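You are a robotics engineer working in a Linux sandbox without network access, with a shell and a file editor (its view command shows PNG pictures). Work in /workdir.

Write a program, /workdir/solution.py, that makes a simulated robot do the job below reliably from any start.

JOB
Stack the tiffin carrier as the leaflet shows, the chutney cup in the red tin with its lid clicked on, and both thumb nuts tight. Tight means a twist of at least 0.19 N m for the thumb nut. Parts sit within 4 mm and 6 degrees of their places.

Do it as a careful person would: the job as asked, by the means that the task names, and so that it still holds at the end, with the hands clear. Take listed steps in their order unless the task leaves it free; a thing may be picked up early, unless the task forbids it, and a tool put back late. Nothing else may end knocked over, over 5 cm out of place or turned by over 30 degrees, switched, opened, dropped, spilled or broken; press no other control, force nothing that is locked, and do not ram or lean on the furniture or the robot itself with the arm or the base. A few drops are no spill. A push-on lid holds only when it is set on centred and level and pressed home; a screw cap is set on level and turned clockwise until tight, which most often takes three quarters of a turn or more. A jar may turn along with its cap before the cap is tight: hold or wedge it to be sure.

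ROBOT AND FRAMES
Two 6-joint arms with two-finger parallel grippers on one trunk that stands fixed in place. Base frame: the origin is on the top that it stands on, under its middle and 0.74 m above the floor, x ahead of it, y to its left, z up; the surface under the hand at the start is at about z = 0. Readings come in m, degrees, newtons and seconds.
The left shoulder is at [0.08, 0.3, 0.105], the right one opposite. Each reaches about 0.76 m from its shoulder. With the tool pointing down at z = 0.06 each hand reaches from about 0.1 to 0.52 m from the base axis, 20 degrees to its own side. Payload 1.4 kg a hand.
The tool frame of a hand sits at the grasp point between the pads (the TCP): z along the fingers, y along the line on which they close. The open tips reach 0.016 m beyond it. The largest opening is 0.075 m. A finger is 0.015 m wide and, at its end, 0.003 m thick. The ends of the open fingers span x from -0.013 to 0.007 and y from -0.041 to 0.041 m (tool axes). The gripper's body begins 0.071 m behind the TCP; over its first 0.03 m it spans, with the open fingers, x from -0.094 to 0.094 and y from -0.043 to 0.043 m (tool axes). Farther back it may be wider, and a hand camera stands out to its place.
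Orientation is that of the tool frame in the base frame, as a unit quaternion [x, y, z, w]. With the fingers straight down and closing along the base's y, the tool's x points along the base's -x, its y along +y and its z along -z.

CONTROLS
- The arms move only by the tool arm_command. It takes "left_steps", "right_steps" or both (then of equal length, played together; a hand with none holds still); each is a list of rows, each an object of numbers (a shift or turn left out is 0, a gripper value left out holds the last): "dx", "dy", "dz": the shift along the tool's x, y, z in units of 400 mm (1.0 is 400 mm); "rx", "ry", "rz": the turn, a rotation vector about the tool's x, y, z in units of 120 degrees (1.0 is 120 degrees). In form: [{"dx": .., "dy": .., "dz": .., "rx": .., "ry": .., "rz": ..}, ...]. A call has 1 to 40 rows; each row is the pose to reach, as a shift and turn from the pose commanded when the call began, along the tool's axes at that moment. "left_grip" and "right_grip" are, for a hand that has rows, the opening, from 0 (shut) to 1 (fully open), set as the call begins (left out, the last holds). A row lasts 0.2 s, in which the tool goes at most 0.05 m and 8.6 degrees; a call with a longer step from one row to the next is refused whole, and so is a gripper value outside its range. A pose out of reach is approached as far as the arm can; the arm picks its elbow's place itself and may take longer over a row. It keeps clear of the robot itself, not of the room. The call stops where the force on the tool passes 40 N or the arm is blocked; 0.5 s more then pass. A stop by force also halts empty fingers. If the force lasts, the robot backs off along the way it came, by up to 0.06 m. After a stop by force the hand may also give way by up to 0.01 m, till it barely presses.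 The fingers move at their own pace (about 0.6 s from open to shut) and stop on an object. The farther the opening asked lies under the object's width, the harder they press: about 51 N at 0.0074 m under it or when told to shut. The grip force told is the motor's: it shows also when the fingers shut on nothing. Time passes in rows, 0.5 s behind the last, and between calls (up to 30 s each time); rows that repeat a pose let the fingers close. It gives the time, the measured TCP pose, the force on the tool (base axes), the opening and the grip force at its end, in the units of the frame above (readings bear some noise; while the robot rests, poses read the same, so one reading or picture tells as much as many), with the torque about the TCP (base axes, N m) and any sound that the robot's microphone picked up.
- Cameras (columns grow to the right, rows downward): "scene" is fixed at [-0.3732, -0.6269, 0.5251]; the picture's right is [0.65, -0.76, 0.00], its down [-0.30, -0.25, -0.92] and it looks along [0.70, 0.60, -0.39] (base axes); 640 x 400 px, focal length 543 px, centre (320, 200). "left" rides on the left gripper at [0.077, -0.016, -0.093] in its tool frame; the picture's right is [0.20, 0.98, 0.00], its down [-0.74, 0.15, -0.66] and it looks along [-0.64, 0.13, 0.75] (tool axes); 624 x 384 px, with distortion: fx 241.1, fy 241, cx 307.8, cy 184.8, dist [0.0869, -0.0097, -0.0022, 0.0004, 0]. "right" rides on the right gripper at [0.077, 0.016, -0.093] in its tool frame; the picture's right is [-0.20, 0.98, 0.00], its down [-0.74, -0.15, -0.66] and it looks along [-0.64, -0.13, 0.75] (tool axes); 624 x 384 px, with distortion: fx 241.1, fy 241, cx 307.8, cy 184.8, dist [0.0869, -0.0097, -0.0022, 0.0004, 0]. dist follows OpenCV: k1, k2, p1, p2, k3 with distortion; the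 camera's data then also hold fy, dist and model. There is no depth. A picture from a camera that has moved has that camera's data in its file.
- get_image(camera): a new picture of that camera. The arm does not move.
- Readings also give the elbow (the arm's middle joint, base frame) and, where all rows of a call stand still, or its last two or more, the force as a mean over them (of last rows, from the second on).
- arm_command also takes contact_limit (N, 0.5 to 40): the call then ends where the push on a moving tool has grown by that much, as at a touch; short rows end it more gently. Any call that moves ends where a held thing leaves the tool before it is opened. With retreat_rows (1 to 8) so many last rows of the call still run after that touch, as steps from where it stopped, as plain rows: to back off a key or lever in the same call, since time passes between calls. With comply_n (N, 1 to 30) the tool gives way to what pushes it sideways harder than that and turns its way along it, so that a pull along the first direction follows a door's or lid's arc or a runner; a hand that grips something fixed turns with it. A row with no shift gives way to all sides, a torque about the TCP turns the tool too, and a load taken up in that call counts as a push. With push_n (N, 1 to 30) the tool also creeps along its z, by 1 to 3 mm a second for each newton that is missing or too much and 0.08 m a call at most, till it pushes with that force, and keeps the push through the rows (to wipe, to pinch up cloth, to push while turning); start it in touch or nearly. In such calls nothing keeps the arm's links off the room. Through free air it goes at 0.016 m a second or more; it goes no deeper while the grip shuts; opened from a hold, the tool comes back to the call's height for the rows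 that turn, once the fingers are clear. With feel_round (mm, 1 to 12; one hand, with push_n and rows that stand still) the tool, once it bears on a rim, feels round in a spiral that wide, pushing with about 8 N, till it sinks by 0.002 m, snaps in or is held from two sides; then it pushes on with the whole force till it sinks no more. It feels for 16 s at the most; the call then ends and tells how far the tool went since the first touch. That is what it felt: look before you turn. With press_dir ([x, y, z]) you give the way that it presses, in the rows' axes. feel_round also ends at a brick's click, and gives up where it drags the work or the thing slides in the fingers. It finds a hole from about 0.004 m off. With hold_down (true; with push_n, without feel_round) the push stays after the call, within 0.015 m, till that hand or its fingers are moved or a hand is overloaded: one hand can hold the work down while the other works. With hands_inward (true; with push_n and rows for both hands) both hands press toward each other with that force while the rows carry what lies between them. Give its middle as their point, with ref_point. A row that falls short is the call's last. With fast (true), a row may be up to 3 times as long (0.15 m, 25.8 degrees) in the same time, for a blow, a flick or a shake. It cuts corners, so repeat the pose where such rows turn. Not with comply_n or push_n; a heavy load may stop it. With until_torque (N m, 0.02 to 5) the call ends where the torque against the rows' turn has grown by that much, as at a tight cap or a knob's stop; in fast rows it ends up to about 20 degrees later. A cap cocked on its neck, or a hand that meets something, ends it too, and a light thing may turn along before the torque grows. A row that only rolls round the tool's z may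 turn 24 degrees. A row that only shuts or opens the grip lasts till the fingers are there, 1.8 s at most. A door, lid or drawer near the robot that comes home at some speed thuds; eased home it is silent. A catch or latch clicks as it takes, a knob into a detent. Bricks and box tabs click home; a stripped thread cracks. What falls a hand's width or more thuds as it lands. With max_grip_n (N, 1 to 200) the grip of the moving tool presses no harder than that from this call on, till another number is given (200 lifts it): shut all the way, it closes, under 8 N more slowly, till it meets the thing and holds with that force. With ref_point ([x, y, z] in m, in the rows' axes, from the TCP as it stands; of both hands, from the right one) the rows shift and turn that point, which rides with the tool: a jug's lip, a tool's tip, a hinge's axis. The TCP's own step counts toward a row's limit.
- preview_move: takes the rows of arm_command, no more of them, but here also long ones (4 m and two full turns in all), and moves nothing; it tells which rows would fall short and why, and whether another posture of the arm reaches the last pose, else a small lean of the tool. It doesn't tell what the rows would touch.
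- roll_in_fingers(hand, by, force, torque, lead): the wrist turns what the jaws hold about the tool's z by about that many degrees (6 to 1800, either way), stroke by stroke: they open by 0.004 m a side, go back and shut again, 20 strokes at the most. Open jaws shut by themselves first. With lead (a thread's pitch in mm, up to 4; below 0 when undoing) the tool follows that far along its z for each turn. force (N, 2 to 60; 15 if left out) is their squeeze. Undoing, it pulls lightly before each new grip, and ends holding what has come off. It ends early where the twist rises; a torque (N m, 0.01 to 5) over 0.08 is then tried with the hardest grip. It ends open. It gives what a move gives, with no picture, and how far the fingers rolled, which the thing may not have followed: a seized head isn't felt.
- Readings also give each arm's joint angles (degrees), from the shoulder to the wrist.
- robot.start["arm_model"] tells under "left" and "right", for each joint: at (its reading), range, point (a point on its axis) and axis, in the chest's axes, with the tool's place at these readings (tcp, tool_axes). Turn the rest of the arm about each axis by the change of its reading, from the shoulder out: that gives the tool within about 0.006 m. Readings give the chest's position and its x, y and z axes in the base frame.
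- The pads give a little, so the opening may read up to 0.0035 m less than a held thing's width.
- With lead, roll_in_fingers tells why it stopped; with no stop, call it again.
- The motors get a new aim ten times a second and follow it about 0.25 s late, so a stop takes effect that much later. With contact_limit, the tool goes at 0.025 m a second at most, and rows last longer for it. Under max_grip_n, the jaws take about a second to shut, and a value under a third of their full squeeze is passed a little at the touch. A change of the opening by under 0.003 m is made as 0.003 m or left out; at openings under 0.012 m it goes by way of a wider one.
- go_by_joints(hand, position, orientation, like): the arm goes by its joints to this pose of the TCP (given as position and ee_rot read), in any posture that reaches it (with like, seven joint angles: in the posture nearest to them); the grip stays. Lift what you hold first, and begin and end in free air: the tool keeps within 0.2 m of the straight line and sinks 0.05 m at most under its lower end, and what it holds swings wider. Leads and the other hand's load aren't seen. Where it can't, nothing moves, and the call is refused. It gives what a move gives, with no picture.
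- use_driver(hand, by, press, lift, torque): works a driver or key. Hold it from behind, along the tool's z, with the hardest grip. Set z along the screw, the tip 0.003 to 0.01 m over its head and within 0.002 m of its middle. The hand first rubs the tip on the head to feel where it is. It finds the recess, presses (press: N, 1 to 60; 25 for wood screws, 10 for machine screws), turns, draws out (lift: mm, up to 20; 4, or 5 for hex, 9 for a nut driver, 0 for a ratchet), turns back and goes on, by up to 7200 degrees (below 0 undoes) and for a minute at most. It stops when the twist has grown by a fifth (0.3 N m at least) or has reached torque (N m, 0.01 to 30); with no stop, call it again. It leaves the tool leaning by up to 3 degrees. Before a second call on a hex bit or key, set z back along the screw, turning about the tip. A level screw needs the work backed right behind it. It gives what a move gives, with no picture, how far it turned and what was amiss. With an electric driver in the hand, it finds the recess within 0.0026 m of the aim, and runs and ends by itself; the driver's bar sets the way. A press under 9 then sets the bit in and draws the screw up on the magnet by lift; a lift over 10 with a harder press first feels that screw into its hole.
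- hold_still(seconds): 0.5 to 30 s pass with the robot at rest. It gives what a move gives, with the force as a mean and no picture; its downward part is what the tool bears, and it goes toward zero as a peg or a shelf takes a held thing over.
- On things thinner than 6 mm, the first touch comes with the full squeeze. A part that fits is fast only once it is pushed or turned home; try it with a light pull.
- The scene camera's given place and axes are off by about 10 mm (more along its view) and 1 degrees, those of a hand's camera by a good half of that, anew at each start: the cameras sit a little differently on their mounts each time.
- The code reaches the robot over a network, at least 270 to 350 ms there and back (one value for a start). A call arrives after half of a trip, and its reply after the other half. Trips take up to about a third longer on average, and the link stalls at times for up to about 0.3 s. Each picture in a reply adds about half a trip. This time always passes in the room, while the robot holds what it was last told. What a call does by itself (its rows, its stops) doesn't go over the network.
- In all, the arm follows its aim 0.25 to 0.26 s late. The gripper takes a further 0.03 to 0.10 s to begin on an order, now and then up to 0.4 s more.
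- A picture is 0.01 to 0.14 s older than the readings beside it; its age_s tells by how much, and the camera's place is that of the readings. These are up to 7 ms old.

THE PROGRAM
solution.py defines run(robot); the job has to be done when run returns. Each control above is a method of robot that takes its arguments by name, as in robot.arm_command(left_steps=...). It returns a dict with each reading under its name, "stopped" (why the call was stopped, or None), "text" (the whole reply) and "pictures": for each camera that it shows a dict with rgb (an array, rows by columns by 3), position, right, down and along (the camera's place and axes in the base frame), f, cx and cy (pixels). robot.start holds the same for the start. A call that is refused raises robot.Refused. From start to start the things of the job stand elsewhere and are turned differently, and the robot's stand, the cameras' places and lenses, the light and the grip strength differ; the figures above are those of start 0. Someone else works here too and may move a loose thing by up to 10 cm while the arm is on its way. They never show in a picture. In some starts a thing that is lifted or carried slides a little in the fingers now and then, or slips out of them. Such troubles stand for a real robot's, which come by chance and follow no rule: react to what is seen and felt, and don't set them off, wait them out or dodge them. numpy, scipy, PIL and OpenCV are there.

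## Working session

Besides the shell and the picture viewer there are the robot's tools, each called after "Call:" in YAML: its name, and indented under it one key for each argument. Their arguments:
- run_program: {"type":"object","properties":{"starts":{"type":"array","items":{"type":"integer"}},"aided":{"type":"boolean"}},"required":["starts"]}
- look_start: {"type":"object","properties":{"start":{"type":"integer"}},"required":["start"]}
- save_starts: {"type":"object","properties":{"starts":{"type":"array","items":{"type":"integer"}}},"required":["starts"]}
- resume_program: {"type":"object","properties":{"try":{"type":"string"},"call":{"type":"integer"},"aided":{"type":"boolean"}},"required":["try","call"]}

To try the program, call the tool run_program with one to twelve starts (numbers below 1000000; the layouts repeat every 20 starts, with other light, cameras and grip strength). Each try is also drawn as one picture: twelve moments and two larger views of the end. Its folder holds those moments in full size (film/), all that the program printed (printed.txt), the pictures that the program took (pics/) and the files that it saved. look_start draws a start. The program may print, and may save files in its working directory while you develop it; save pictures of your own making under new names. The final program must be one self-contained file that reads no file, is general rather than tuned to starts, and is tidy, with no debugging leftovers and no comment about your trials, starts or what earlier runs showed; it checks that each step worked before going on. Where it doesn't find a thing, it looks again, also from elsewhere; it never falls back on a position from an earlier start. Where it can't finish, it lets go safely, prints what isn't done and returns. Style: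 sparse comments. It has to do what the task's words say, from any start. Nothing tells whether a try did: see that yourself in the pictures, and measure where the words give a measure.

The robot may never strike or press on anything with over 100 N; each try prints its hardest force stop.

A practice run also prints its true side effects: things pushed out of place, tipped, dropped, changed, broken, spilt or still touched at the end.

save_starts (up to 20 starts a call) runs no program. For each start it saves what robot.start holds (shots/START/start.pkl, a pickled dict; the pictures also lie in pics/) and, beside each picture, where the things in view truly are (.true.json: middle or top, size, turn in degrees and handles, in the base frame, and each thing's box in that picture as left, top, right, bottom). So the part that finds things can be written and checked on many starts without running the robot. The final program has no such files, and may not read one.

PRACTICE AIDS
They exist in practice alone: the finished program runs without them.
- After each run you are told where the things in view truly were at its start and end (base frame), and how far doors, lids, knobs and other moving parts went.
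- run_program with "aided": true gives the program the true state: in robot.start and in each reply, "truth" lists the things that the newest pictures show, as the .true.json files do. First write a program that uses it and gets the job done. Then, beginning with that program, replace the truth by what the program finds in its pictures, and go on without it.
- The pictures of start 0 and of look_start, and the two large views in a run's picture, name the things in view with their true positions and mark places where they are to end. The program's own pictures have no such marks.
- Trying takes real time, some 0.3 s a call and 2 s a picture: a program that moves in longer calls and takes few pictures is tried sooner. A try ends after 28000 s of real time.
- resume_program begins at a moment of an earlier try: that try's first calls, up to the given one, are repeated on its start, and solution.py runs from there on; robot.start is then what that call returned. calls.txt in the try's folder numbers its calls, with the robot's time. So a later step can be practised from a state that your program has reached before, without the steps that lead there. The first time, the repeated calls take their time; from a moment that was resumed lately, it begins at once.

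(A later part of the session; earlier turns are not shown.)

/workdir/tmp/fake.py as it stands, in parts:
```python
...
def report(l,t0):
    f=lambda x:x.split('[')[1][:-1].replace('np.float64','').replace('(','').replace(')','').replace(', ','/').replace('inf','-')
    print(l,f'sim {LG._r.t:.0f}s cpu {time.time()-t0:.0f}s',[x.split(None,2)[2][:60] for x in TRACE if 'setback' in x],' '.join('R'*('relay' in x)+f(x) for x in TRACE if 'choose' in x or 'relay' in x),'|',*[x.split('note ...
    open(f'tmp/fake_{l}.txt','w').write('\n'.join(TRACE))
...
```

```bash
cd /workdir; for s in 36; do echo "=== $s"; grep -E "wound|twisted|note truth|note sweeps|note first|setback" runs/022_start$s/trace.txt | sed 's/  */ /g' | cut -c1-250 | awk 'NR<16||NR%5==0||/twisted|truth/'; done
```

```text
=== 36
 279 639.1 setback it slipped out of the fingers
 449 980.6 setback it slipped out of the fingers
 500 1103.7 note first stroke 80.0
 536 1191.5 note first stroke 80.0
 543 1200.8 note sweeps [(0.066, -25, -85, 60), (-0.066, -285, -345, 40)]
 555 1237.4 wound l h 207.5 [460, -147, 208, 222, -155, 0] F[-2.2 1.2 0.5] Tz 0.13 o 25.2 g 7 r h 207.9 [346, -213, 208, 222, 160, 0] F[-0.3 -1.6 0.1] Tz 0.10 o 25.4 g 9 | frame [ 403.3 -178.2 0.3 31.1 0.5] [403, -180, 0, 213, -150, 0]
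 558 1245.3 wound l h 207.4 [463, -149, 208, 222, 147, 0] F[-5.3 4.6 0.3] Tz 0.13 o 26.2 g 14 r h 207.8 [346, -211, 208, 222, 99, 0] F[4.2 0.1 3.6] Tz 0.14 o 26.2 g 15 | frame [ 404.5 -181.4 0.3 30.1 0.5] [405, -180, 0, 213, -152, 0]
 561 1253.4 wound l h 207.3 [464, -151, 207, 222, 95, 0] F[-1.5 2.2 -1.3] Tz 0.11 o 25.0 g 10 r h 207.6 [346, -210, 207, 222, 43, 0] F[-1.6 -1.3 0.1] Tz 0.08 o 25.9 g 13 | frame [ 403.9 -179.6 0.3 29. 0.5] [405, -180, 0, 213, -153, 0]
 564 1261.1 wound l h 207.2 [467, -154, 207, 222, 28, 0] F[-2. 2.1 -0.8] Tz 0.10 o 25.4 g 7 r h 207.5 [346, -207, 207, 222, -19, 0] F[-1.1 0.2 -0.4] Tz 0.12 o 25.4 g 8 | frame [ 406.3 -181.4 0.2 26.5 0.5] [407, -180, 0, 213, -156, 0]
 569 1269.6 setback stopped in row 6 (left hand): the held thing left the tool; the commanded pose is now the measured one
 579 1291.6 note sweeps [(0.066, -39, -71, 60), (-0.066, -284, -316, 40)]
 591 1331.7 wound l h 207.1 [471, -158, 207, 222, 1, 0] F[-6. 4.9 0.5] Tz 0.13 o 25.2 g 11 r h 207.4 [347, -204, 207, 222, -64, 0] F[ 3.5 -0.9 4.1] Tz 0.09 o 25.2 g 12 | frame [ 409. -180.1 -0.2 20.5 0.7] [409, -181, 0, 213, -160, 0]
 594 1337.9 wound l h 207.0 [471, -159, 207, 222, -27, 0] F[-7.7 5.3 0.1] Tz 0.13 o 25.9 g 14 r h 207.3 [347, -203, 207, 222, -97, 0] F[3.9 0.1 1.9] Tz 0.10 o 25.2 g 14 | frame [ 409.3 -181.1 -0.2 20. 0.7] [409, -181, 0, 213, -161, 0]
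 597 1344.0 wound l h 206.9 [472, -159, 207, 222, -58, 0] F[-4.5 3.2 -0.1] Tz 0.09 o 26.2 g 15 r h 207.3 [347, -202, 207, 221, -130, 0] F[ 2.1 -1.1 1.8] Tz 0.12 o 25.7 g 14 | frame [ 408.5 -180. -0.1 19.5 0.7] [409, -181, 0, 213, -161, 0]
 600 1350.4 wound l h 206.9 [472, -161, 207, 221, -90, 0] F[-4.3 2.3 -0.8] Tz 0.10 o 26.4 g 15 r h 207.2 [346, -201, 207, 221, -162, 0] F[2.7 1.4 3.7] Tz 0.12 o 25.9 g 15 | frame [ 409.9 -180.3 -0.1 18.8 0.7] [409, -181, 0, 213, -163, 0]
 615 1381.2 wound l h 206.5 [470, -161, 207, 221, 130, 0] F[-7.2 6.4 0.3] Tz 0.09 o 26.2 g 15 r h 206.8 [344, -200, 206, 221, 47, 0] F[ 4.4 -0.2 2. ] Tz 0.11 o 25.2 g 14 | frame [ 406.4 -179.9 0. 17.3 0.7] [407, -181, 0, 213, -163, 0]
 630 1412.0 wound l h 206.2 [468, -161, 206, 221, -9, 0] F[-7.4 5.6 0.5] Tz 0.09 o 26.2 g 15 r h 206.4 [341, -199, 206, 220, -113, 0] F[ 2.6 -1.1 1.6] Tz 0.09 o 26.2 g 15 | frame [ 404.8 -180.2 0.1 16.6 0.8] [405, -180, 0, 213, -163, 0]
 645 1443.1 wound l h 205.8 [468, -166, 206, 220, -162, 0] F[-3.4 3. 0.8] Tz 0.12 o 26.2 g 15 r h 206.0 [339, -196, 206, 220, 90, 0] F[2. 0. 2.4] Tz 0.14 o 25.9 g 15 | frame [ 402.5 -180.5 0.1 13.6 0.8] [403, -181, 0, 213, -167, 0]
 660 1473.5 wound l h 205.5 [465, -165, 205, 220, 52, 0] F[-7. 5.7 0.1] Tz 0.09 o 26.2 g 15 r h 205.5 [337, -196, 205, 220, -58, 0] F[0.9 1.2 2.4] Tz 0.12 o 25.7 g 14 | frame [ 400.8 -180.5 0.1 14.1 0.8] [401, -180, 0, 213, -166, 0]
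 675 1504.3 wound l h 205.1 [463, -166, 205, 219, -100, 0] F[-6.5 4.7 0.1] Tz 0.12 o 25.9 g 14 r h 205.2 [335, -198, 205, 219, 153, 0] F[2.5 0.6 2.9] Tz 0.11 o 25.2 g 12 | frame [ 397.8 -181.6 0.2 14.4 0.8] [399, -182, 0, 213, -166, 0]
 690 1534.7 wound l h 204.7 [465, -171, 204, 219, 113, 0] F[-7.7 5.4 -0.6] Tz 0.14 o 25.4 g 14 r h 204.8 [334, -192, 204, 219, -14, 0] F[ 2.1 -0.8 3.2] Tz 0.14 o 26.2 g 15 | frame [ 399. -181.3 0.1 9.6 0.9] [400, -182, 0, 213, -171, 0]
 705 1565.3 wound l h 204.2 [461, -167, 204, 219, -36, 0] F[-6.3 4. 0. ] Tz 0.10 o 25.2 g 12 r h 204.3 [332, -196, 204, 218, -164, 0] F[ 1.2 -0.3 2.6] Tz 0.11 o 25.9 g 14 | frame [ 394.9 -181.7 0.2 12.7 0.9] [396, -182, 0, 213, -167, 0]
 720 1595.7 wound l h 203.8 [461, -171, 204, 218, 163, 0] F[-6.9 3.8 -0.4] Tz 0.07 o 26.2 g 19 r h 203.9 [331, -195, 203, 218, 47, 0] F[ 1.6 -0.9 3.1] Tz 0.14 o 25.2 g 14 | frame [ 395.2 -181.6 0.2 11.4 0.9] [396, -183, 0, 213, -170, 0]
 735 1626.1 wound l h 203.2 [461, -175, 203, 218, 15, 0] F[-2.1 -0.5 0.1] Tz 0.10 o 26.2 g 15 r h 203.5 [330, -195, 203, 217, -120, 0] F[ 1.9 -0.6 2.7] Tz 0.08 o 26.2 g 15 | frame [ 393.8 -183.7 0.2 9.8 0.9] [395, -185, 0, 213, -171, 0]
 750 1656.9 wound l h 202.8 [461, -177, 203, 217, -132, 0] F[-7.1 4.7 -0.7] Tz 0.08 o 25.9 g 15 r h 203.1 [330, -195, 203, 217, 83, 0] F[2.3 0.4 3.1] Tz 0.10 o 25.4 g 12 | frame [ 394.9 -184.2 0.2 8.2 1. ] [395, -186, 0, 213, -172, 0]
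 765 1687.3 wound l h 202.4 [460, -175, 202, 217, 82, 0] F[-6.6 4.5 -0.8] Tz 0.09 o 25.9 g 14 r h 202.7 [330, -198, 202, 217, -64, 0] F[ 1.5 -0.8 3.7] Tz 0.15 o 25.2 g 10 | frame [ 393.7 -185.2 0.2 9.6 1. ] [395, -186, 0, 213, -170, 0]
 784 1721.6 note twisted l by 30 at -68 tw 0.11 sur 0.00 h 202.2 F[-6.4 6. -0.2] Tz 0.16 o 25.9 g 51 | helper F[ 1.8 -0.4 2.2] Tz 0.02 o 26.6 g 7
 789 1730.0 note twisted l by 23 at -61 tw 0.05 sur 0.00 h 202.2 F[-5.6 4.3 0.7] Tz 0.11 o 24.7 g 51 | helper F[ 2. -0.1 3.7] Tz 0.05 o 26.6 g 7
 790 1732.2 note twisted l by 10 at -70 tw 0.12 sur 0.00 h 202.1 F[-7.6 5.8 -0.9] Tz 0.16 o 24.7 g 51 | helper F[ 1.9 -0.7 3. ] Tz 0.01 o 26.6 g 7
 795 1740.8 note twisted l by 22 at -60 tw 0.14 sur 0.00 h 202.1 F[-6.1 5.7 -0.6] Tz 0.20 o 25.0 g 50 | helper F[ 1. -1.3 2.3] Tz 0.02 o 26.6 g 7
 796 1743.0 note twisted l by 11 at -70 tw 0.17 sur 0.00 h 202.1 F[-6.7 3.3 -0.3] Tz 0.21 o 25.0 g 51 | helper F[ 2.7 -0.4 1.3] Tz 0.03 o 26.6 g 7
 801 1751.4 note twisted l by 15 at -53 tw 0.20 sur 0.00 h 202.0 F[-6.5 4.2 -0.2] Tz 0.26 o 25.4 g 51 | helper F[2.1 0.1 1.1] Tz 0.01 o 26.6 g 7
 802 1753.6 note twisted l by 11 at -63 tw 0.26 sur 0.04 h 202.0 F[-5.4 3.8 0.1] Tz 0.31 o 25.4 g 51 | helper F[ 1.2 -0.5 2.1] Tz 0.01 o 26.6 g 7
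 803 1755.6 note twisted l by 8 at -70 tw 0.21 sur 0.04 h 201.9 F[-3.7 2.3 0.5] Tz 0.27 o 25.4 g 51 | helper F[ 1.7 -0.1 1.6] Tz 0.01 o 26.6 g 7
 808 1763.0 note twisted l by 8 at -46 tw 0.30 sur 0.11 h 201.9 F[ 2.1 -4.5 0.7] Tz 0.36 o 25.7 g 51 | helper F[1.2 0.9 0.7] Tz -0.01 o 26.6 g 7
 809 1763.0 note truth [463, -175, 202, 217, -68, 0] [333, -196, 202, 217, -116, 0] [398, -186, 0, 213, -171, 0]
 815 1772.8 note twisted r by 19 at -302 tw 0.27 sur 0.05 h 202.6 F[ 2. -0.9 2.7] Tz 0.34 o 24.7 g 51 | helper F[ 5.4 -7.5 0.7] Tz 0.01 o 26.4 g 11
 816 1774.8 note twisted r by 8 at -308 tw 0.22 sur 0.06 h 202.6 F[ 1.6 -0.7 3.2] Tz 0.29 o 24.7 g 51 | helper F[ 4.5 -5.9 0.3] Tz 0.00 o 26.4 g 11
 817 1776.7 note twisted r by 8 at -313 tw 0.35 sur 0.18 h 202.5 F[ 2.8 -1.2 2.5] Tz 0.41 o 24.7 g 51 | helper F[ 3.2 -6.5 1.1] Tz -0.02 o 26.4 g 11
 818 1776.7 note truth [460, -180, 202, 217, -73, 0] [328, -190, 202, 216, -132, 0] [394, -185, 0, 213, -176, 0]
 821 1781.2 note twisted l by 8 at -55 tw 0.33 sur 0.11 h 201.9 F[-6.8 5.6 -0.7] Tz 0.39 o 25.7 g 49 | helper F[1. 0.2 1.7] Tz 0.17 o 25.2 g 12
 822 1781.2 note truth [460, -180, 202, 217, -79, 0] [328, -190, 202, 216, -133, 0] [394, -185, 0, 213, -176, 0]
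 828 1790.3 note twisted r by 8 at -290 tw 0.29 sur 0.07 h 202.6 F[ 3.2 -0.4 1.8] Tz 0.35 o 25.2 g 51 | helper F[-5.3 3.7 -0.3] Tz 0.06 o 26.2 g 10
 829 1792.2 note twisted r by 8 at -296 tw 0.35 sur 0.19 h 202.6 F[ 2.5 -1.9 2. ] Tz 0.41 o 25.4 g 51 | helper F[-5.2 3.3 0.2] Tz 0.02 o 26.2 g 10
 830 1792.2 note truth [458, -182, 202, 217, -83, 0] [326, -183, 202, 216, -144, 0] [392, -183, 0, 213, -180, 0]
```

```bash
cd /workdir; grep -E "SNAP|setback|refound|TEXT|short|HELD|DROP|FAILED|meeting|relay|choose|grasp|lifted" runs/022_start25/trace.txt | sed 's/np.float64//g; s/  */ /g; s/\[ /[/g' | cut -c1-175
```

```text
 33 102.0 SNAP flip first thumb nut 33
 33 102.0 choose first thumb nut [(1.28), (2.28)]
 39 134.5 grasp left first thumb nut off [0.4 1.1 0.8 0.2 0.2 0.2] lean 35 open 40.9 [215.2 134.8 4.3 0. 0.1] [213, 135, 4, 19, -90, 0]
 42 138.6 lifted left first thumb nut off [1.7 -0.4 1.5 -0.2 -0.5 0.5] lean 35 open 25.5 [214.5 137.3 89.7 -0.1 1. ] [212, 137, 89, 104, -89, 1]
 42 138.6 note HELD first thumb nut [214.5 137.3 89.7 -0.1 1. ] [212, 137, 89, 104, -89, 1]
 42 138.6 note meeting [0.3 0.2 0.2] 86 150
 54 178.6 grasp right first thumb nut off [0.9 -1.2 0.1 -0.4 0.1 -0.3] lean 150 open 41.8 [362.2 168.2 215.1 36.6 89.6] [353, 172, 202, 236, -142, 90]
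 58 183.9 lifted right first thumb nut off [1.4 1. 0.7 0.5 0.4 -0.8] lean 150 open 24.6 [361.2 167.6 213.7 35.3 89.6] [352, 172, 200, 235, -143, 90]
 67 215.3 note DROP flipped first thumb nut [209.5 128.5 18.6 -120. 177.8] [213, 124, 4, 19, -29, 180]
 67 215.3 SNAP drop first thumb nut 67
 77 257.0 refound first thumb nut [214.4 124. 18.3 -0. 176.9] [213, 124, 4, 19, -29, 180]
 77 257.0 choose first thumb nut [(4.92), (5.84)]
 82 278.3 grasp left first thumb nut off [0.3 1.1 -1. -0.3 -0. 0. ] lean 160 open 41.5 [214.1 124. 19.1 -0. 177.3] [213, 124, 4, 19, -29, 180]
 85 282.6 lifted left first thumb nut off [0.3 -0.4 -1. 1.1 -1.5 -0.5] lean 160 open 25.8 [212.5 127. 102.3 -0.1 178.8] [211, 127, 87, 103, -30, 179]
 85 282.6 note meeting [0.3 0.2 0.2] 97 35
 98 318.5 grasp right first thumb nut off [0.9 -1.5 2.3 0.4 0.3 -0.1] lean 35 open 41.8 [315.3 245.7 244.1 39.8 98.1] [315, 241, 231, 262, -74, 98]
 102 323.7 lifted right first thumb nut off [1.5 0.5 2.8 1.3 0.3 -0.8] lean 35 open 25.8 [315.2 245.6 242.8 37.5 99.1] [315, 241, 230, 261, -74, 98]
 105 332.6 note HELD first thumb nut [222.6 -13.2 224.8 -176.2 0. ] [219, -12, 221, 236, -147, 1]
 107 347.6 note DROP first thumb nut [233.3 91.7 183. 156.9 15.5]
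 107 348.9 TEXT heard: thud
 109 351.3 SNAP flip cup lid 109
 109 351.3 choose cup lid [(2.25), (inf)]
 118 382.8 grasp left cup lid off [-0.9 -0.4 -0.3 0.1 0. 0.1] lean 35 open 66.7 [343.6 141.3 4. -0. 0.6] [343, 142, 4, 14, -73, 0]
 121 387.8 lifted left cup lid off [0.4 -0.7 0.5 0.6 -1.4 -0.3] lean 35 open 49.9 [343.1 141.7 93.6 -0.2 1.7] [343, 142, 93, 103, -73, 1]
 121 387.8 note HELD cup lid [343.1 141.7 93.6 -0.2 1.7] [343, 142, 93, 103, -73, 1]
 121 387.8 note meeting [0.3 0. 0.2] 71 150
 137 427.9 grasp right cup lid off [-1.3 2. 0.3 -0.3 -0.1 0.4] lean 150 open 65.8 [324.1 6.9 195.3 -35.4 96.6] [325, 11, 165, 226, -9, 96]
 141 433.7 lifted right cup lid off [-0.2 0.4 0.6 -0.6 -0.8 0.6] lean 150 open 49.6 [323.8 8.4 196.1 -36.1 95.8] [325, 12, 165, 227, -10, 96]
 149 462.6 note DROP flipped cup lid [336.8 139.2 13.4 -60. 178.4] [336, 138, 4, 14, 12, 180]
 149 462.6 SNAP drop cup lid 149
 158 503.3 refound cup lid [336.7 136.9 13.3 60. 179.2] [336, 138, 4, 14, 12, 180]
 158 503.3 choose cup lid [(5.23), (6.39)]
 163 520.5 grasp left cup lid off [-0.7 -0.3 -0.7 -0.1 -0.2 0.2] lean 160 open 66.1 [336.4 136.2 13.2 60. 179.1] [336, 138, 4, 14, 12, 180]
 166 525.5 lifted left cup lid off [1. -1.1 -0.4 -0.1 -0.1 0.2] lean 160 open 49.6 [336.8 135.6 103. 59.8 179.1] [335, 138, 93, 104, 12, 180]
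 166 525.5 note meeting [0.3 0. 0.2] 92 50
 181 563.8 grasp right cup lid off [-0.8 -2.9 0.7 0.5 -0.1 0.3] lean 50 open 66.7 [291.1 12.9 217.8 32.4 84.3] [291, 10, 191, 246, 80, 84]
 185 569.6 lifted right cup lid off [-0.3 0.6 -0.1 0.9 0.7 -0.2] lean 50 open 49.6 [291.8 13.7 217.6 31.5 84.6] [290, 10, 191, 246, 80, 84]
 185 569.6 note HELD cup lid [291.8 13.7 217.6 31.5 84.6] [290, 10, 191, 246, 80, 84]
 188 587.5 note DROP cup lid [329.1 95.6 175.7 129. 47.8]
 188 588.9 TEXT heard: thud
 190 591.3 SNAP drop first thumb nut 190
 199 622.4 refound first thumb nut [246. 130.1 18.1 -0.1 179. ] [245, 131, 4, 19, 99, 180]
 199 622.4 choose first thumb nut [(6.09), (6.12)]
 205 645.6 grasp left first thumb nut off [0.5 0.1 0.3 0.1 0. 0.3] lean 150 open 41.5 [246.8 130. 18.8 -0.1 177.8] [245, 131, 4, 19, 99, 180]
 208 649.8 lifted left first thumb nut off [0.4 -0.9 0.4 0.6 -1.6 -0. ] lean 150 open 25.8 [246.8 132.8 101.9 0.1 179. ] [244, 133, 87, 101, 99, 180]
 208 649.8 note meeting [0.4 -0. 0.1] 69 55
 219 679.3 grasp right first thumb nut off [0.8 -0.4 -0.4 0. 0.2 -0.2] lean 55 open 41.8 [409.5 -15.3 127.9 -4.6 122.7] [408, -22, 108, 142, 78, 122]
 223 685.2 lifted right first thumb nut off [0.6 0.2 -0.3 0.2 0.2 -0.4] lean 55 open 25.8 [408.1 -15.1 127.2 -5.2 122.8] [407, -22, 108, 141, 78, 122]
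 227 699.5 note HELD first thumb nut [222.7 -12.4 225.5 -160.8 0.7] [219, -12, 223, 238, 100, 1]
 230 716.4 note DROP first thumb nut [218.7 124.3 142.7 172. 25.1]
 230 717.7 TEXT heard: thud
 232 720.0 SNAP drop cup lid 232
 232 720.0 setback no free way for the right arm
 232 720.0 setback no free way for the right arm
 246 784.4 refound cup lid [342.2 -5. 8.9 -2.7 20.2] [342, -3, -1, 29, 120, 21]
 246 784.4 choose cup lid [(4.71), (inf)]
 256 815.4 grasp left cup lid off [-2. 1.6 -1.9 -0.4 -0.4 -0. ] lean 40 open 66.7 [344.4 -4.8 7.9 -2.7 19.8] [346, -6, -2, 27, 125, 19]
 259 822.3 lifted left cup lid off [3. -0.2 -0.6 0.1 -1.5 -0.4] lean 40 open 49.6 [345.7 -5.5 219.2 -3. 19.7] [343, -5, 209, 239, 126, 19]
 259 822.3 note HELD cup lid [345.7 -5.5 219.2 -3. 19.7] [343, -5, 209, 239, 126, 19]
 260 829.8 note DROP cup lid [333.2 101. 180.7 64. 21.9]
 260 831.1 TEXT heard: thud
 262 833.4 SNAP drop second thumb nut 262
 262 833.4 choose second thumb nut [(1.39), (2.27)]
 267 846.5 grasp left second thumb nut off [-0.7 -0.1 0. 0.2 -0.2 0.2] lean 40 open 41.5 [273.1 135.3 4.1 0. 0.3] [271, 136, 4, 19, -92, 0]
 270 850.7 lifted left second thumb nut off [-0. -0.6 0.5 0.3 -1.5 0.1] lean 40 open 25.8 [271.7 137. 88.2 -0. 1.7] [270, 138, 87, 102, -92, 1]
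 270 850.7 note HELD second thumb nut [271.7 137. 88.2 -0. 1.7] [270, 138, 87, 102, -92, 1]
 271 856.9 note DROP second thumb nut [274.5 115.8 151.9 -78.9 46.7]
 271 858.1 TEXT heard: thud
 273 860.5 SNAP drop second thumb nut 273
 279 880.6 refound second thumb nut [263.8 131.6 3.7 0. 1.6] [263, 132, 4, 19, 16, 0]
 279 880.6 choose second thumb nut [(1.24), (2.2)]
 286 904.5 grasp left second thumb nut off [0.4 0.3 -0.7 -0. -0.2 0. ] lean 40 open 41.8 [264.2 131.2 4.2 0. 0.8] [263, 132, 4, 19, 16, 0]
 289 909.1 lifted left second thumb nut off [0.5 -0.6 -0.2 -0.4 0.3 0.4] lean 40 open 24.9 [262.7 134.7 85.9 -0.1 1.1] [260, 136, 86, 101, 18, 1]
 292 917.2 note HELD second thumb nut [353.9 -46.1 223.4 0.1 1.2] [350, -45, 222, 237, 18, 0]
 293 926.8 note DROP second thumb nut [277.1 80.4 119.9 -33.9 31.4]
 293 928.0 TEXT heard: thud
 295 930.4 SNAP drop first thumb nut 295
 302 954.2 refound first thumb nut [277. 78.1 4.3 12.3 35.7] [276, 74, -5, 25, -10, 32]
 302 954.2 choose first thumb nut [(5.09), (10.0)]
 310 982.7 grasp left first thumb nut off [0.7 -1.8 -0.4 0.2 0.2 -0.1] lean 45 open 41.8 [277.4 77.1 3.7 12.5 34.9] [276, 74, -5, 25, -10, 32]
 313 986.9 lifted left first thumb nut off [1.6 -0.6 0.9 0.1 2.1 0. ] lean 45 open 25.8 [280.8 73.7 89.5 12.8 32.4] [280, 71, 80, 110, -11, 31]
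 316 994.4 note HELD first thumb nut [226.1 -12.6 224. 82.3 0.5] [222, -11, 222, 237, 55, 1]
 317 1001.1 note DROP first thumb nut [236.2 87.8 108.7 85. 13.6]
 319 1004.8 SNAP drop second thumb nut 319
 325 1023.6 refound second thumb nut [221.4 121.3 4.7 0. 2.3] [220, 121, 4, 19, 132, 0]
 325 1023.6 choose second thumb nut [(4.9), (2.79)]
 329 1052.7 refound red tin [352. 210. 4. -82.5 0. ] [354, 213, 4, 52, -83, 0]
 338 1074.0 grasp right second thumb nut off [0.9 -0. 0.5 -0. 0.2 0.1] lean 30 open 41.8 [220.4 120.4 5. 0. 2.8] [220, 121, 4, 19, 132, 0]
 341 1078.2 lifted right second thumb nut off [1.3 0.3 1.1 -0.7 -0.3 0.5] lean 30 open 25.8 [221.1 115.4 87.9 0.1 3.5] [218, 116, 85, 100, 126, 1]
 344 1084.6 note HELD second thumb nut [348.7 -46.6 224.2 -7.4 0.6] [344, -46, 224, 239, 119, 2]
 345 1092.0 note DROP second thumb nut [274.7 111.3 132.3 -25.4 11.9]
 345 1093.7 TEXT heard: thud
 347 1096.1 SNAP flip chutney cup 347
 347 1096.1 choose chutney cup [(0.55), (inf)]
 358 1130.8 grasp left chutney cup off [-0.7 -1.5 -1.3 0. -0.2 0.1] lean 30 open 59.7 [444.9 115.7 2.9 -0. 1.3] [445, 116, 4, 28, -10, 0]
 361 1135.8 lifted left chutney cup off [0.9 -0.7 -2. 0.3 -1.3 -0.1] lean 30 open 42.6 [445.6 117.1 75.1 0.1 2.8] [443, 117, 75, 100, -10, 1]
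 361 1135.8 note HELD chutney cup [445.6 117.1 75.1 0.1 2.8] [443, 117, 75, 100, -10, 1]
 361 1135.8 note meeting [0.3 -0. 0.2] 90 150
 376 1176.8 grasp right chutney cup off [-0.5 -1.6 -0.3 0.1 -0.1 -0.1] lean 150 open 59.7 [301.9 -53.6 208.2 -16.1 92.9] [302, -41, 185, 233, -14, 93]
 380 1183.1 lifted right chutney cup off [2.6 -0.1 1.3 -1. -2.2 0.5] lean 150 open 43.2 [302.6 -54.5 209.9 -13.4 92.8] [302, -41, 185, 234, -14, 93]
 389 1214.3 note DROP flipped chutney cup [449.6 124.2 27.9 60.3 172.1] [450, 126, 2, 39, 71, 167]
 389 1214.3 SNAP drop chutney cup 389
 398 1244.5 refound chutney cup [453.5 125.9 7.7 0.7 13.8] [450, 126, 2, 39, 71, 167]
 398 1244.5 choose chutney cup [(0.54), (inf)]
 403 1259.6 grasp left chutney cup off [-1.2 -0.2 -0.7 -0.1 -0.2 0.1] lean 30 open 59.7 [454.3 125.6 7.1 0.7 14.1] [450, 126, 2, 39, 71, 167]
 406 1264.8 lifted left chutney cup off [0.5 -0.9 0.3 -0.4 0.4 0.3] lean 30 open 42.9 [453.2 128.4 82.7 0.7 14.6] [448, 130, 77, 113, 73, 167]
 406 1264.8 note HELD chutney cup [453.2 128.4 82.7 0.7 14.6] [448, 130, 77, 113, 73, 167]
 407 1268.2 note DROP chutney cup [405.9 81.8 127.4 10.5 22.4]
 407 1269.5 TEXT heard: thud
 409 1271.9 SNAP drop first thumb nut 409
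 415 1287.2 refound first thumb nut [277.2 149.6 18.6 -0. 178.5] [276, 151, 4, 19, -120, 180]
 415 1287.2 choose first thumb nut [(8.12), (6.5)]
 424 1326.0 grasp right first thumb nut off [1. 0.1 0.1 0.3 0.2 -0.2] lean 160 open 41.2 [277.7 150.2 18.8 -0. 178.8] [276, 151, 4, 19, -120, 180]
 427 1330.3 lifted right first thumb nut off [1.8 0.9 0.9 0.9 -0.2 -0.5] lean 160 open 25.2 [279.4 148.9 104.2 -0.1 179.6] [274, 150, 89, 104, -121, 180]
 427 1330.3 note meeting [0.3 -0. 0.2] 100 35
 441 1369.4 grasp left first thumb nut off [-0.3 -0.6 -1.3 0.5 -0.2 -0.2] lean 35 open 41.8 [282. -26.5 244.5 -30.4 88.8] [282, -18, 225, 262, 149, 89]
 445 1374.8 lifted left first thumb nut off [-1.7 -0.4 -2.2 -0.2 -0.4 0.2] lean 35 open 25.8 [282. -27.2 244.9 -30.2 89.3] [282, -19, 226, 262, 148, 89]
 450 1395.2 note HELD first thumb nut [226.8 -12.3 226.3 -74.7 1. ] [223, -11, 224, 239, 47, 0]
 451 1402.8 note DROP first thumb nut [228.1 107. 128.9 -108.1 7.3]
 451 1404.1 TEXT heard: thud
 453 1406.5 SNAP drop second thumb nut 453
 460 1424.3 refound second thumb nut [296.4 181.1 20. -160. 179.1] [295, 182, 4, 19, -146, 180]
 460 1424.3 choose second thumb nut [(10.1), (13.8)]
 465 1446.3 grasp left second thumb nut off [-1. -1. 0.5 -0.2 -0.2 0.5] lean 170 open 41.8 [295.9 181.2 19.9 -160. 179. ] [295, 182, 4, 19, -146, 180]
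 468 1450.6 lifted left second thumb nut off [-1.1 -0.2 0.8 0. 1.4 0.6] lean 170 open 25.2 [295.5 183.5 104.6 -160. 178. ] [294, 184, 88, 103, -146, 180]
 468 1450.6 note meeting [0.3 0. 0.2] 84 30
 486 1495.2 grasp right second thumb nut off [0.4 -3.3 -0.9 0.5 0. 0.3] lean 30 open 41.2 [293.2 37.8 205.2 32.7 86.1] [292, 31, 188, 223, 10, 87]
 490 1500.4 lifted right second thumb nut off [1. 0.7 -0.1 0.9 0.3 0.1] lean 30 open 25.8 [293. 38.1 203.1 30.9 86.5] [291, 31, 186, 221, 12, 87]
 494 1513.7 note HELD second thumb nut [350. -46.7 223. 165.7 0.8] [346, -45, 222, 238, 149, 2]
 496 1527.9 note DROP second thumb nut [275.2 95.7 131.7 -118.9 36.1]
 498 1531.5 SNAP drop chutney cup 498
```

```bash
cd /workdir; awk '$1>=389 && $1<=399 || $1>=498' runs/022_start25/trace.txt | grep -v " play " | sed 's/np.float64//g; s/  */ /g; s/\[ /[/g' | cut -c1-150 | head -90; cat src/things.py | sed -n 1,151p | grep -n -A16 "def cup_shape"; cat tmp/v.py
```

```text
 389 1214.3 note DROP flipped chutney cup [449.6 124.2 27.9 60.3 172.1] [450, 126, 2, 39, 71, 167]
 389 1214.3 SNAP drop chutney cup 389
 391 1226.0 vantage left doubt 0.26 [1 0 1 1] [-15.9 46. 158.5]
 394 1235.0 cand left [453. 119. 2.] tilt 9 n 91 q 0.69 con 0.46 col 1.00 s 5.7 ev 1.68
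 394 1235.0 cand left [450. 123. 26.] tilt 167 n 55 q 0.61 con 0.52 col 1.00 s 2.8 ev 1.77
 394 1235.0 vantage left doubt 0.11 [1 1 1 1] [-131.7 -39.5 104.1]
 396 1242.1 vantage left doubt 0.10 [1 1 1 1] [-130.3 -39.2 103. ]
 398 1244.5 note orient 0 [0.0, 0.0, 1.0] [(23, 0.67, 1.0), (23, 0.7, 1.0), (24, 0.71, 1.0)]
 398 1244.5 note orient 167 [0.16, -0.16, -0.97] [(12, 0.62, 1.0), (24, 0.75, 0.72), (24, 0.75, 0.72)]
 398 1244.5 note orient 180 [0.0, -0.0, -1.0] [(9, 0.61, 1.0), (20, 0.74, 0.69), (20, 0.73, 0.72)]
 398 1244.5 jump left chutney cup [1.2 7.4 7.3 5.3 -4.2 0. ] 0.62 0.7
 398 1244.5 refound chutney cup [453.5 125.9 7.7 0.7 13.8] [450, 126, 2, 39, 71, 167]
 398 1244.5 choose chutney cup [(0.54), (inf)]
 498 1531.5 SNAP drop chutney cup 498
 500 1543.5 vantage left doubt 0.30 [1 1 0 1] [-73.3 -30.1 161.9]
 503 1551.5 vantage left doubt 0.32 [1 1 1 0] [24.4 58. 223.4]
 505 1556.8 miss left red tin n=12 q=0.41 s=1
 505 1556.8 vantage left doubt 0.41 [1 0 1 0] [-96.9 10. 232. ]
 507 1561.5 cand left [415. 73. 1.] tilt 2 n 47 q 0.68 con 0.47 col 1.00 s 0.6 ev 1.28
 507 1561.5 cand left [414. 73. 25.] tilt 175 n 38 q 0.62 con 0.46 col 1.00 s 0.5 ev 1.09
 507 1561.5 vantage left doubt 0.19 [1 1 1 1] [-117.7 -5.7 125.9]
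 509 1568.5 vantage left doubt 0.14 [1 1 1 1] [-73.6 73.3 116.5]
 511 1574.0 note orient 2 [-0.03, 0.02, 1.0] [(14, 0.7, 1.0), (-12, 0.26, 0.96), (-9, 0.33, 0.81)]
 511 1574.0 note orient 180 [0.0, -0.0, -1.0] [(8, 0.62, 1.0), (-1, 0.39, 0.89), (-10, 0.33, 0.78)]
 511 1574.0 note orient 0 [0.0, 0.0, 1.0] [(14, 0.7, 1.0), (-13, 0.25, 0.98), (-10, 0.33, 0.81)]
 511 1574.0 vantage left doubt 0.32 [1 1 1 1] [-106.2 -51.8 228.3]
 514 1586.3 vantage left doubt 0.44 [1 0 1 1] [-29.8 94.7 271.5]
 516 1594.5 vantage left doubt 0.29 [1 1 1 0] [-32. 45.2 201.7]
 519 1606.8 cand left [245. -59. 22.] tilt 88 n 24 q 0.57 con 0.36 col 1.00 s 3.7 ev 0.37
 519 1606.8 vantage left doubt 0.18 [1 1 1 1] [64.5 -45.3 179.5]
 523 1628.6 vantage left doubt 0.13 [1 1 1 1] [-90. -3.5 147.6]
 526 1638.9 note orient 90 [-0.97, -0.26, 0.0] [(-7, 0.28, 1.0), (-2, 0.42, 1.0), (-14, 0.22, 1.0)]
 526 1638.9 note orient 90 [-0.87, -0.5, 0.0] [(0, 0.46, 1.0), (-10, 0.17, 1.0), (-14, 0.15, 1.0)]
 526 1638.9 note orient 90 [-0.71, -0.71, 0.0] [(1, 0.49, 1.0), (-10, 0.16, 1.0), (-15, 0.17, 1.0)]
 526 1638.9 vantage left doubt 0.32 [0 1 1 1] [-61.7 -46. 223.9]
 528 1653.6 vantage right doubt 0.37 [1 1 1 1] [-53. -128.6 261.8]
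 530 1661.4 cand right [459. -384. 23.] tilt 100 n 23 q 0.55 con 0.30 col 1.00 s 4.2 ev 0.10
 530 1661.4 cand right [460. -406. 23.] tilt 106 n 18 q 0.68 con 0.41 col 1.00 s 6.4 ev 0.54
 530 1661.4 vantage right doubt 0.21 [1 1 1 1] [3.8 -40.8 192.8]
 532 1667.4 vantage right doubt 0.14 [1 1 1 1] [46.4 102.2 139.3]
 534 1672.0 note orient 90 [0.97, -0.26, 0.0] [(-2, 0.37, 1.0), (-8, 0.29, 1.0), (-2, 0.43, 1.0)]
 534 1672.0 note orient 90 [0.97, 0.26, 0.0] [(-3, 0.24, 1.0), (-8, 0.26, 1.0), (-7, 0.28, 0.75)]
 534 1672.0 note orient 106 [-0.94, 0.21, -0.27] [(3, 0.55, 1.0), (-14, 0.16, 1.0), (-10, 0.18, 0.56)]
 534 1672.0 vantage right doubt 0.34 [1 1 1 0] [-86.9 39.1 229. ]
 536 1679.3 vantage left doubt 0.34 [1 1 1 1] [44.1 -54.6 277.4]
 539 1694.1 cand left [507. 160. 23.] tilt 102 n 47 q 0.57 con 0.40 col 1.00 s 3.1 ev 0.85
 539 1694.1 cand left [547. 198. 27.] tilt 169 n 49 q 0.60 con 0.46 col 0.58 s 3.8 ev 1.23
 539 1694.1 vantage left doubt 0.19 [1 1 1 1] [-136.4 -143.5 182.4]
 542 1707.2 vantage left doubt 0.18 [1 1 1 1] [-137.4 -142.2 181.5]
 544 1709.7 note orient 90 [0.5, -0.87, 0.0] [(2, 0.46, 0.51), (0, 0.46, 1.0), (0, 0.47, 1.0)]
 544 1709.7 note orient 90 [0.26, -0.97, 0.0] [(3, 0.46, 0.46), (-1, 0.5, 1.0), (-1, 0.51, 1.0)]
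 544 1709.7 note orient 90 [-0.5, 0.87, 0.0] [(1, 0.43, 0.35), (-5, 0.26, 1.0), (-2, 0.42, 1.0)]
 544 1709.7 vantage left doubt 0.36 [1 1 1 1] [-93.3 61.3 270.1]
 547 1723.4 vantage right doubt 0.36 [1 1 1 0] [61.3 12.5 253.6]
 549 1728.8 vantage left doubt 0.33 [1 1 1 0] [60.4 61.8 224.7]
 551 1734.6 cand left [512. 296. 26.] tilt 94 n 60 q 0.51 con 0.44 col 0.77 s 3.5 ev 1.20
 551 1734.6 vantage left doubt 0.23 [1 1 1 1] [-11.3 -36. 229.7]
 554 1748.0 vantage left doubt 0.18 [1 1 1 1] [-110.7 -54.7 142.1]
92:def cup_shape():
93-    shape = Shape()
94-    shape.tube(0.0218, 0.021, 0, CUP_HEIGHT)
95-    shape.ring(0.0218, CUP_HEIGHT)
96-    shape.tube(0.021, 0, 0, 0.001, flank=0)
97-    shape.ring(0.0217, 0, weight=0.4)
98-    shape.ring(0.0208, 0.001, weight=0.3)
99-    shape.colour, shape.spots = "steel", circles((0.006, CUP_HEIGHT), (0.015, CUP_HEIGHT))
100-    shape.low_spots = circles((CUP_RADIUS, CUP_HEIGHT / 2), (0.012, 0))
101-    return shape
102-
103-
104-def cap_shape():
105-    shape = Shape()
106-    shape.tube(CAP_RADIUS, 0.0222, 0, CAP_HEIGHT)
107-    shape.tube(0.023, 0, 0.0065, CAP_HEIGHT, flank=0)
108-    shape.ring(CAP_RADIUS, CAP_HEIGHT)
# v.py run start calls [scale] [cols] [nodots]
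exec(open('tmp/lib.py').read())
n,s=int(sys.argv[1]),int(sys.argv[2]);calls=list(eval('['+sys.argv[3]+']'));sc=float(sys.argv[4]) if len(sys.argv)>4 else 1.5;cols=int(sys.argv[5]) if len(sys.argv)>5 else 2
L=load(n,s);D=pickle.load(open(rundir(n,s)+'/dots.pkl','rb'));ims=[]
for c in calls:
    for cam,p in (L[c][2].get('pictures') or {}).items():
        im=big(cv2.imdecode(p['rgb'],1),sc,.75)
        if len(sys.argv)<7:
          for k,(name,uv,q,a,su) in enumerate(D.get(c,[])):
            ok=q>=.45 and su<30
            dots(im,uv.astype(float),(255,0,255) if ok else (255,60,0),sc,0.2)
            cv2.putText(im,f'{name[:9]} q{q:.2f} n{a:.0f} s{su:.0f}',(4,im.shape[0]-6-13*k),0,.42,(255,255,0),1,cv2.LINE_AA)
        cv2.putText(im,f'{c} {cam}',(4,14),0,.5,(0,255,255),1,cv2.LINE_AA);ims.append(im)
sheet(ims,cols)
```

```bash
cd /workdir; python tmp/v.py 22 25 "394,396,502,505,507,509" 1.1 2 n
```

```text
(no output)
```

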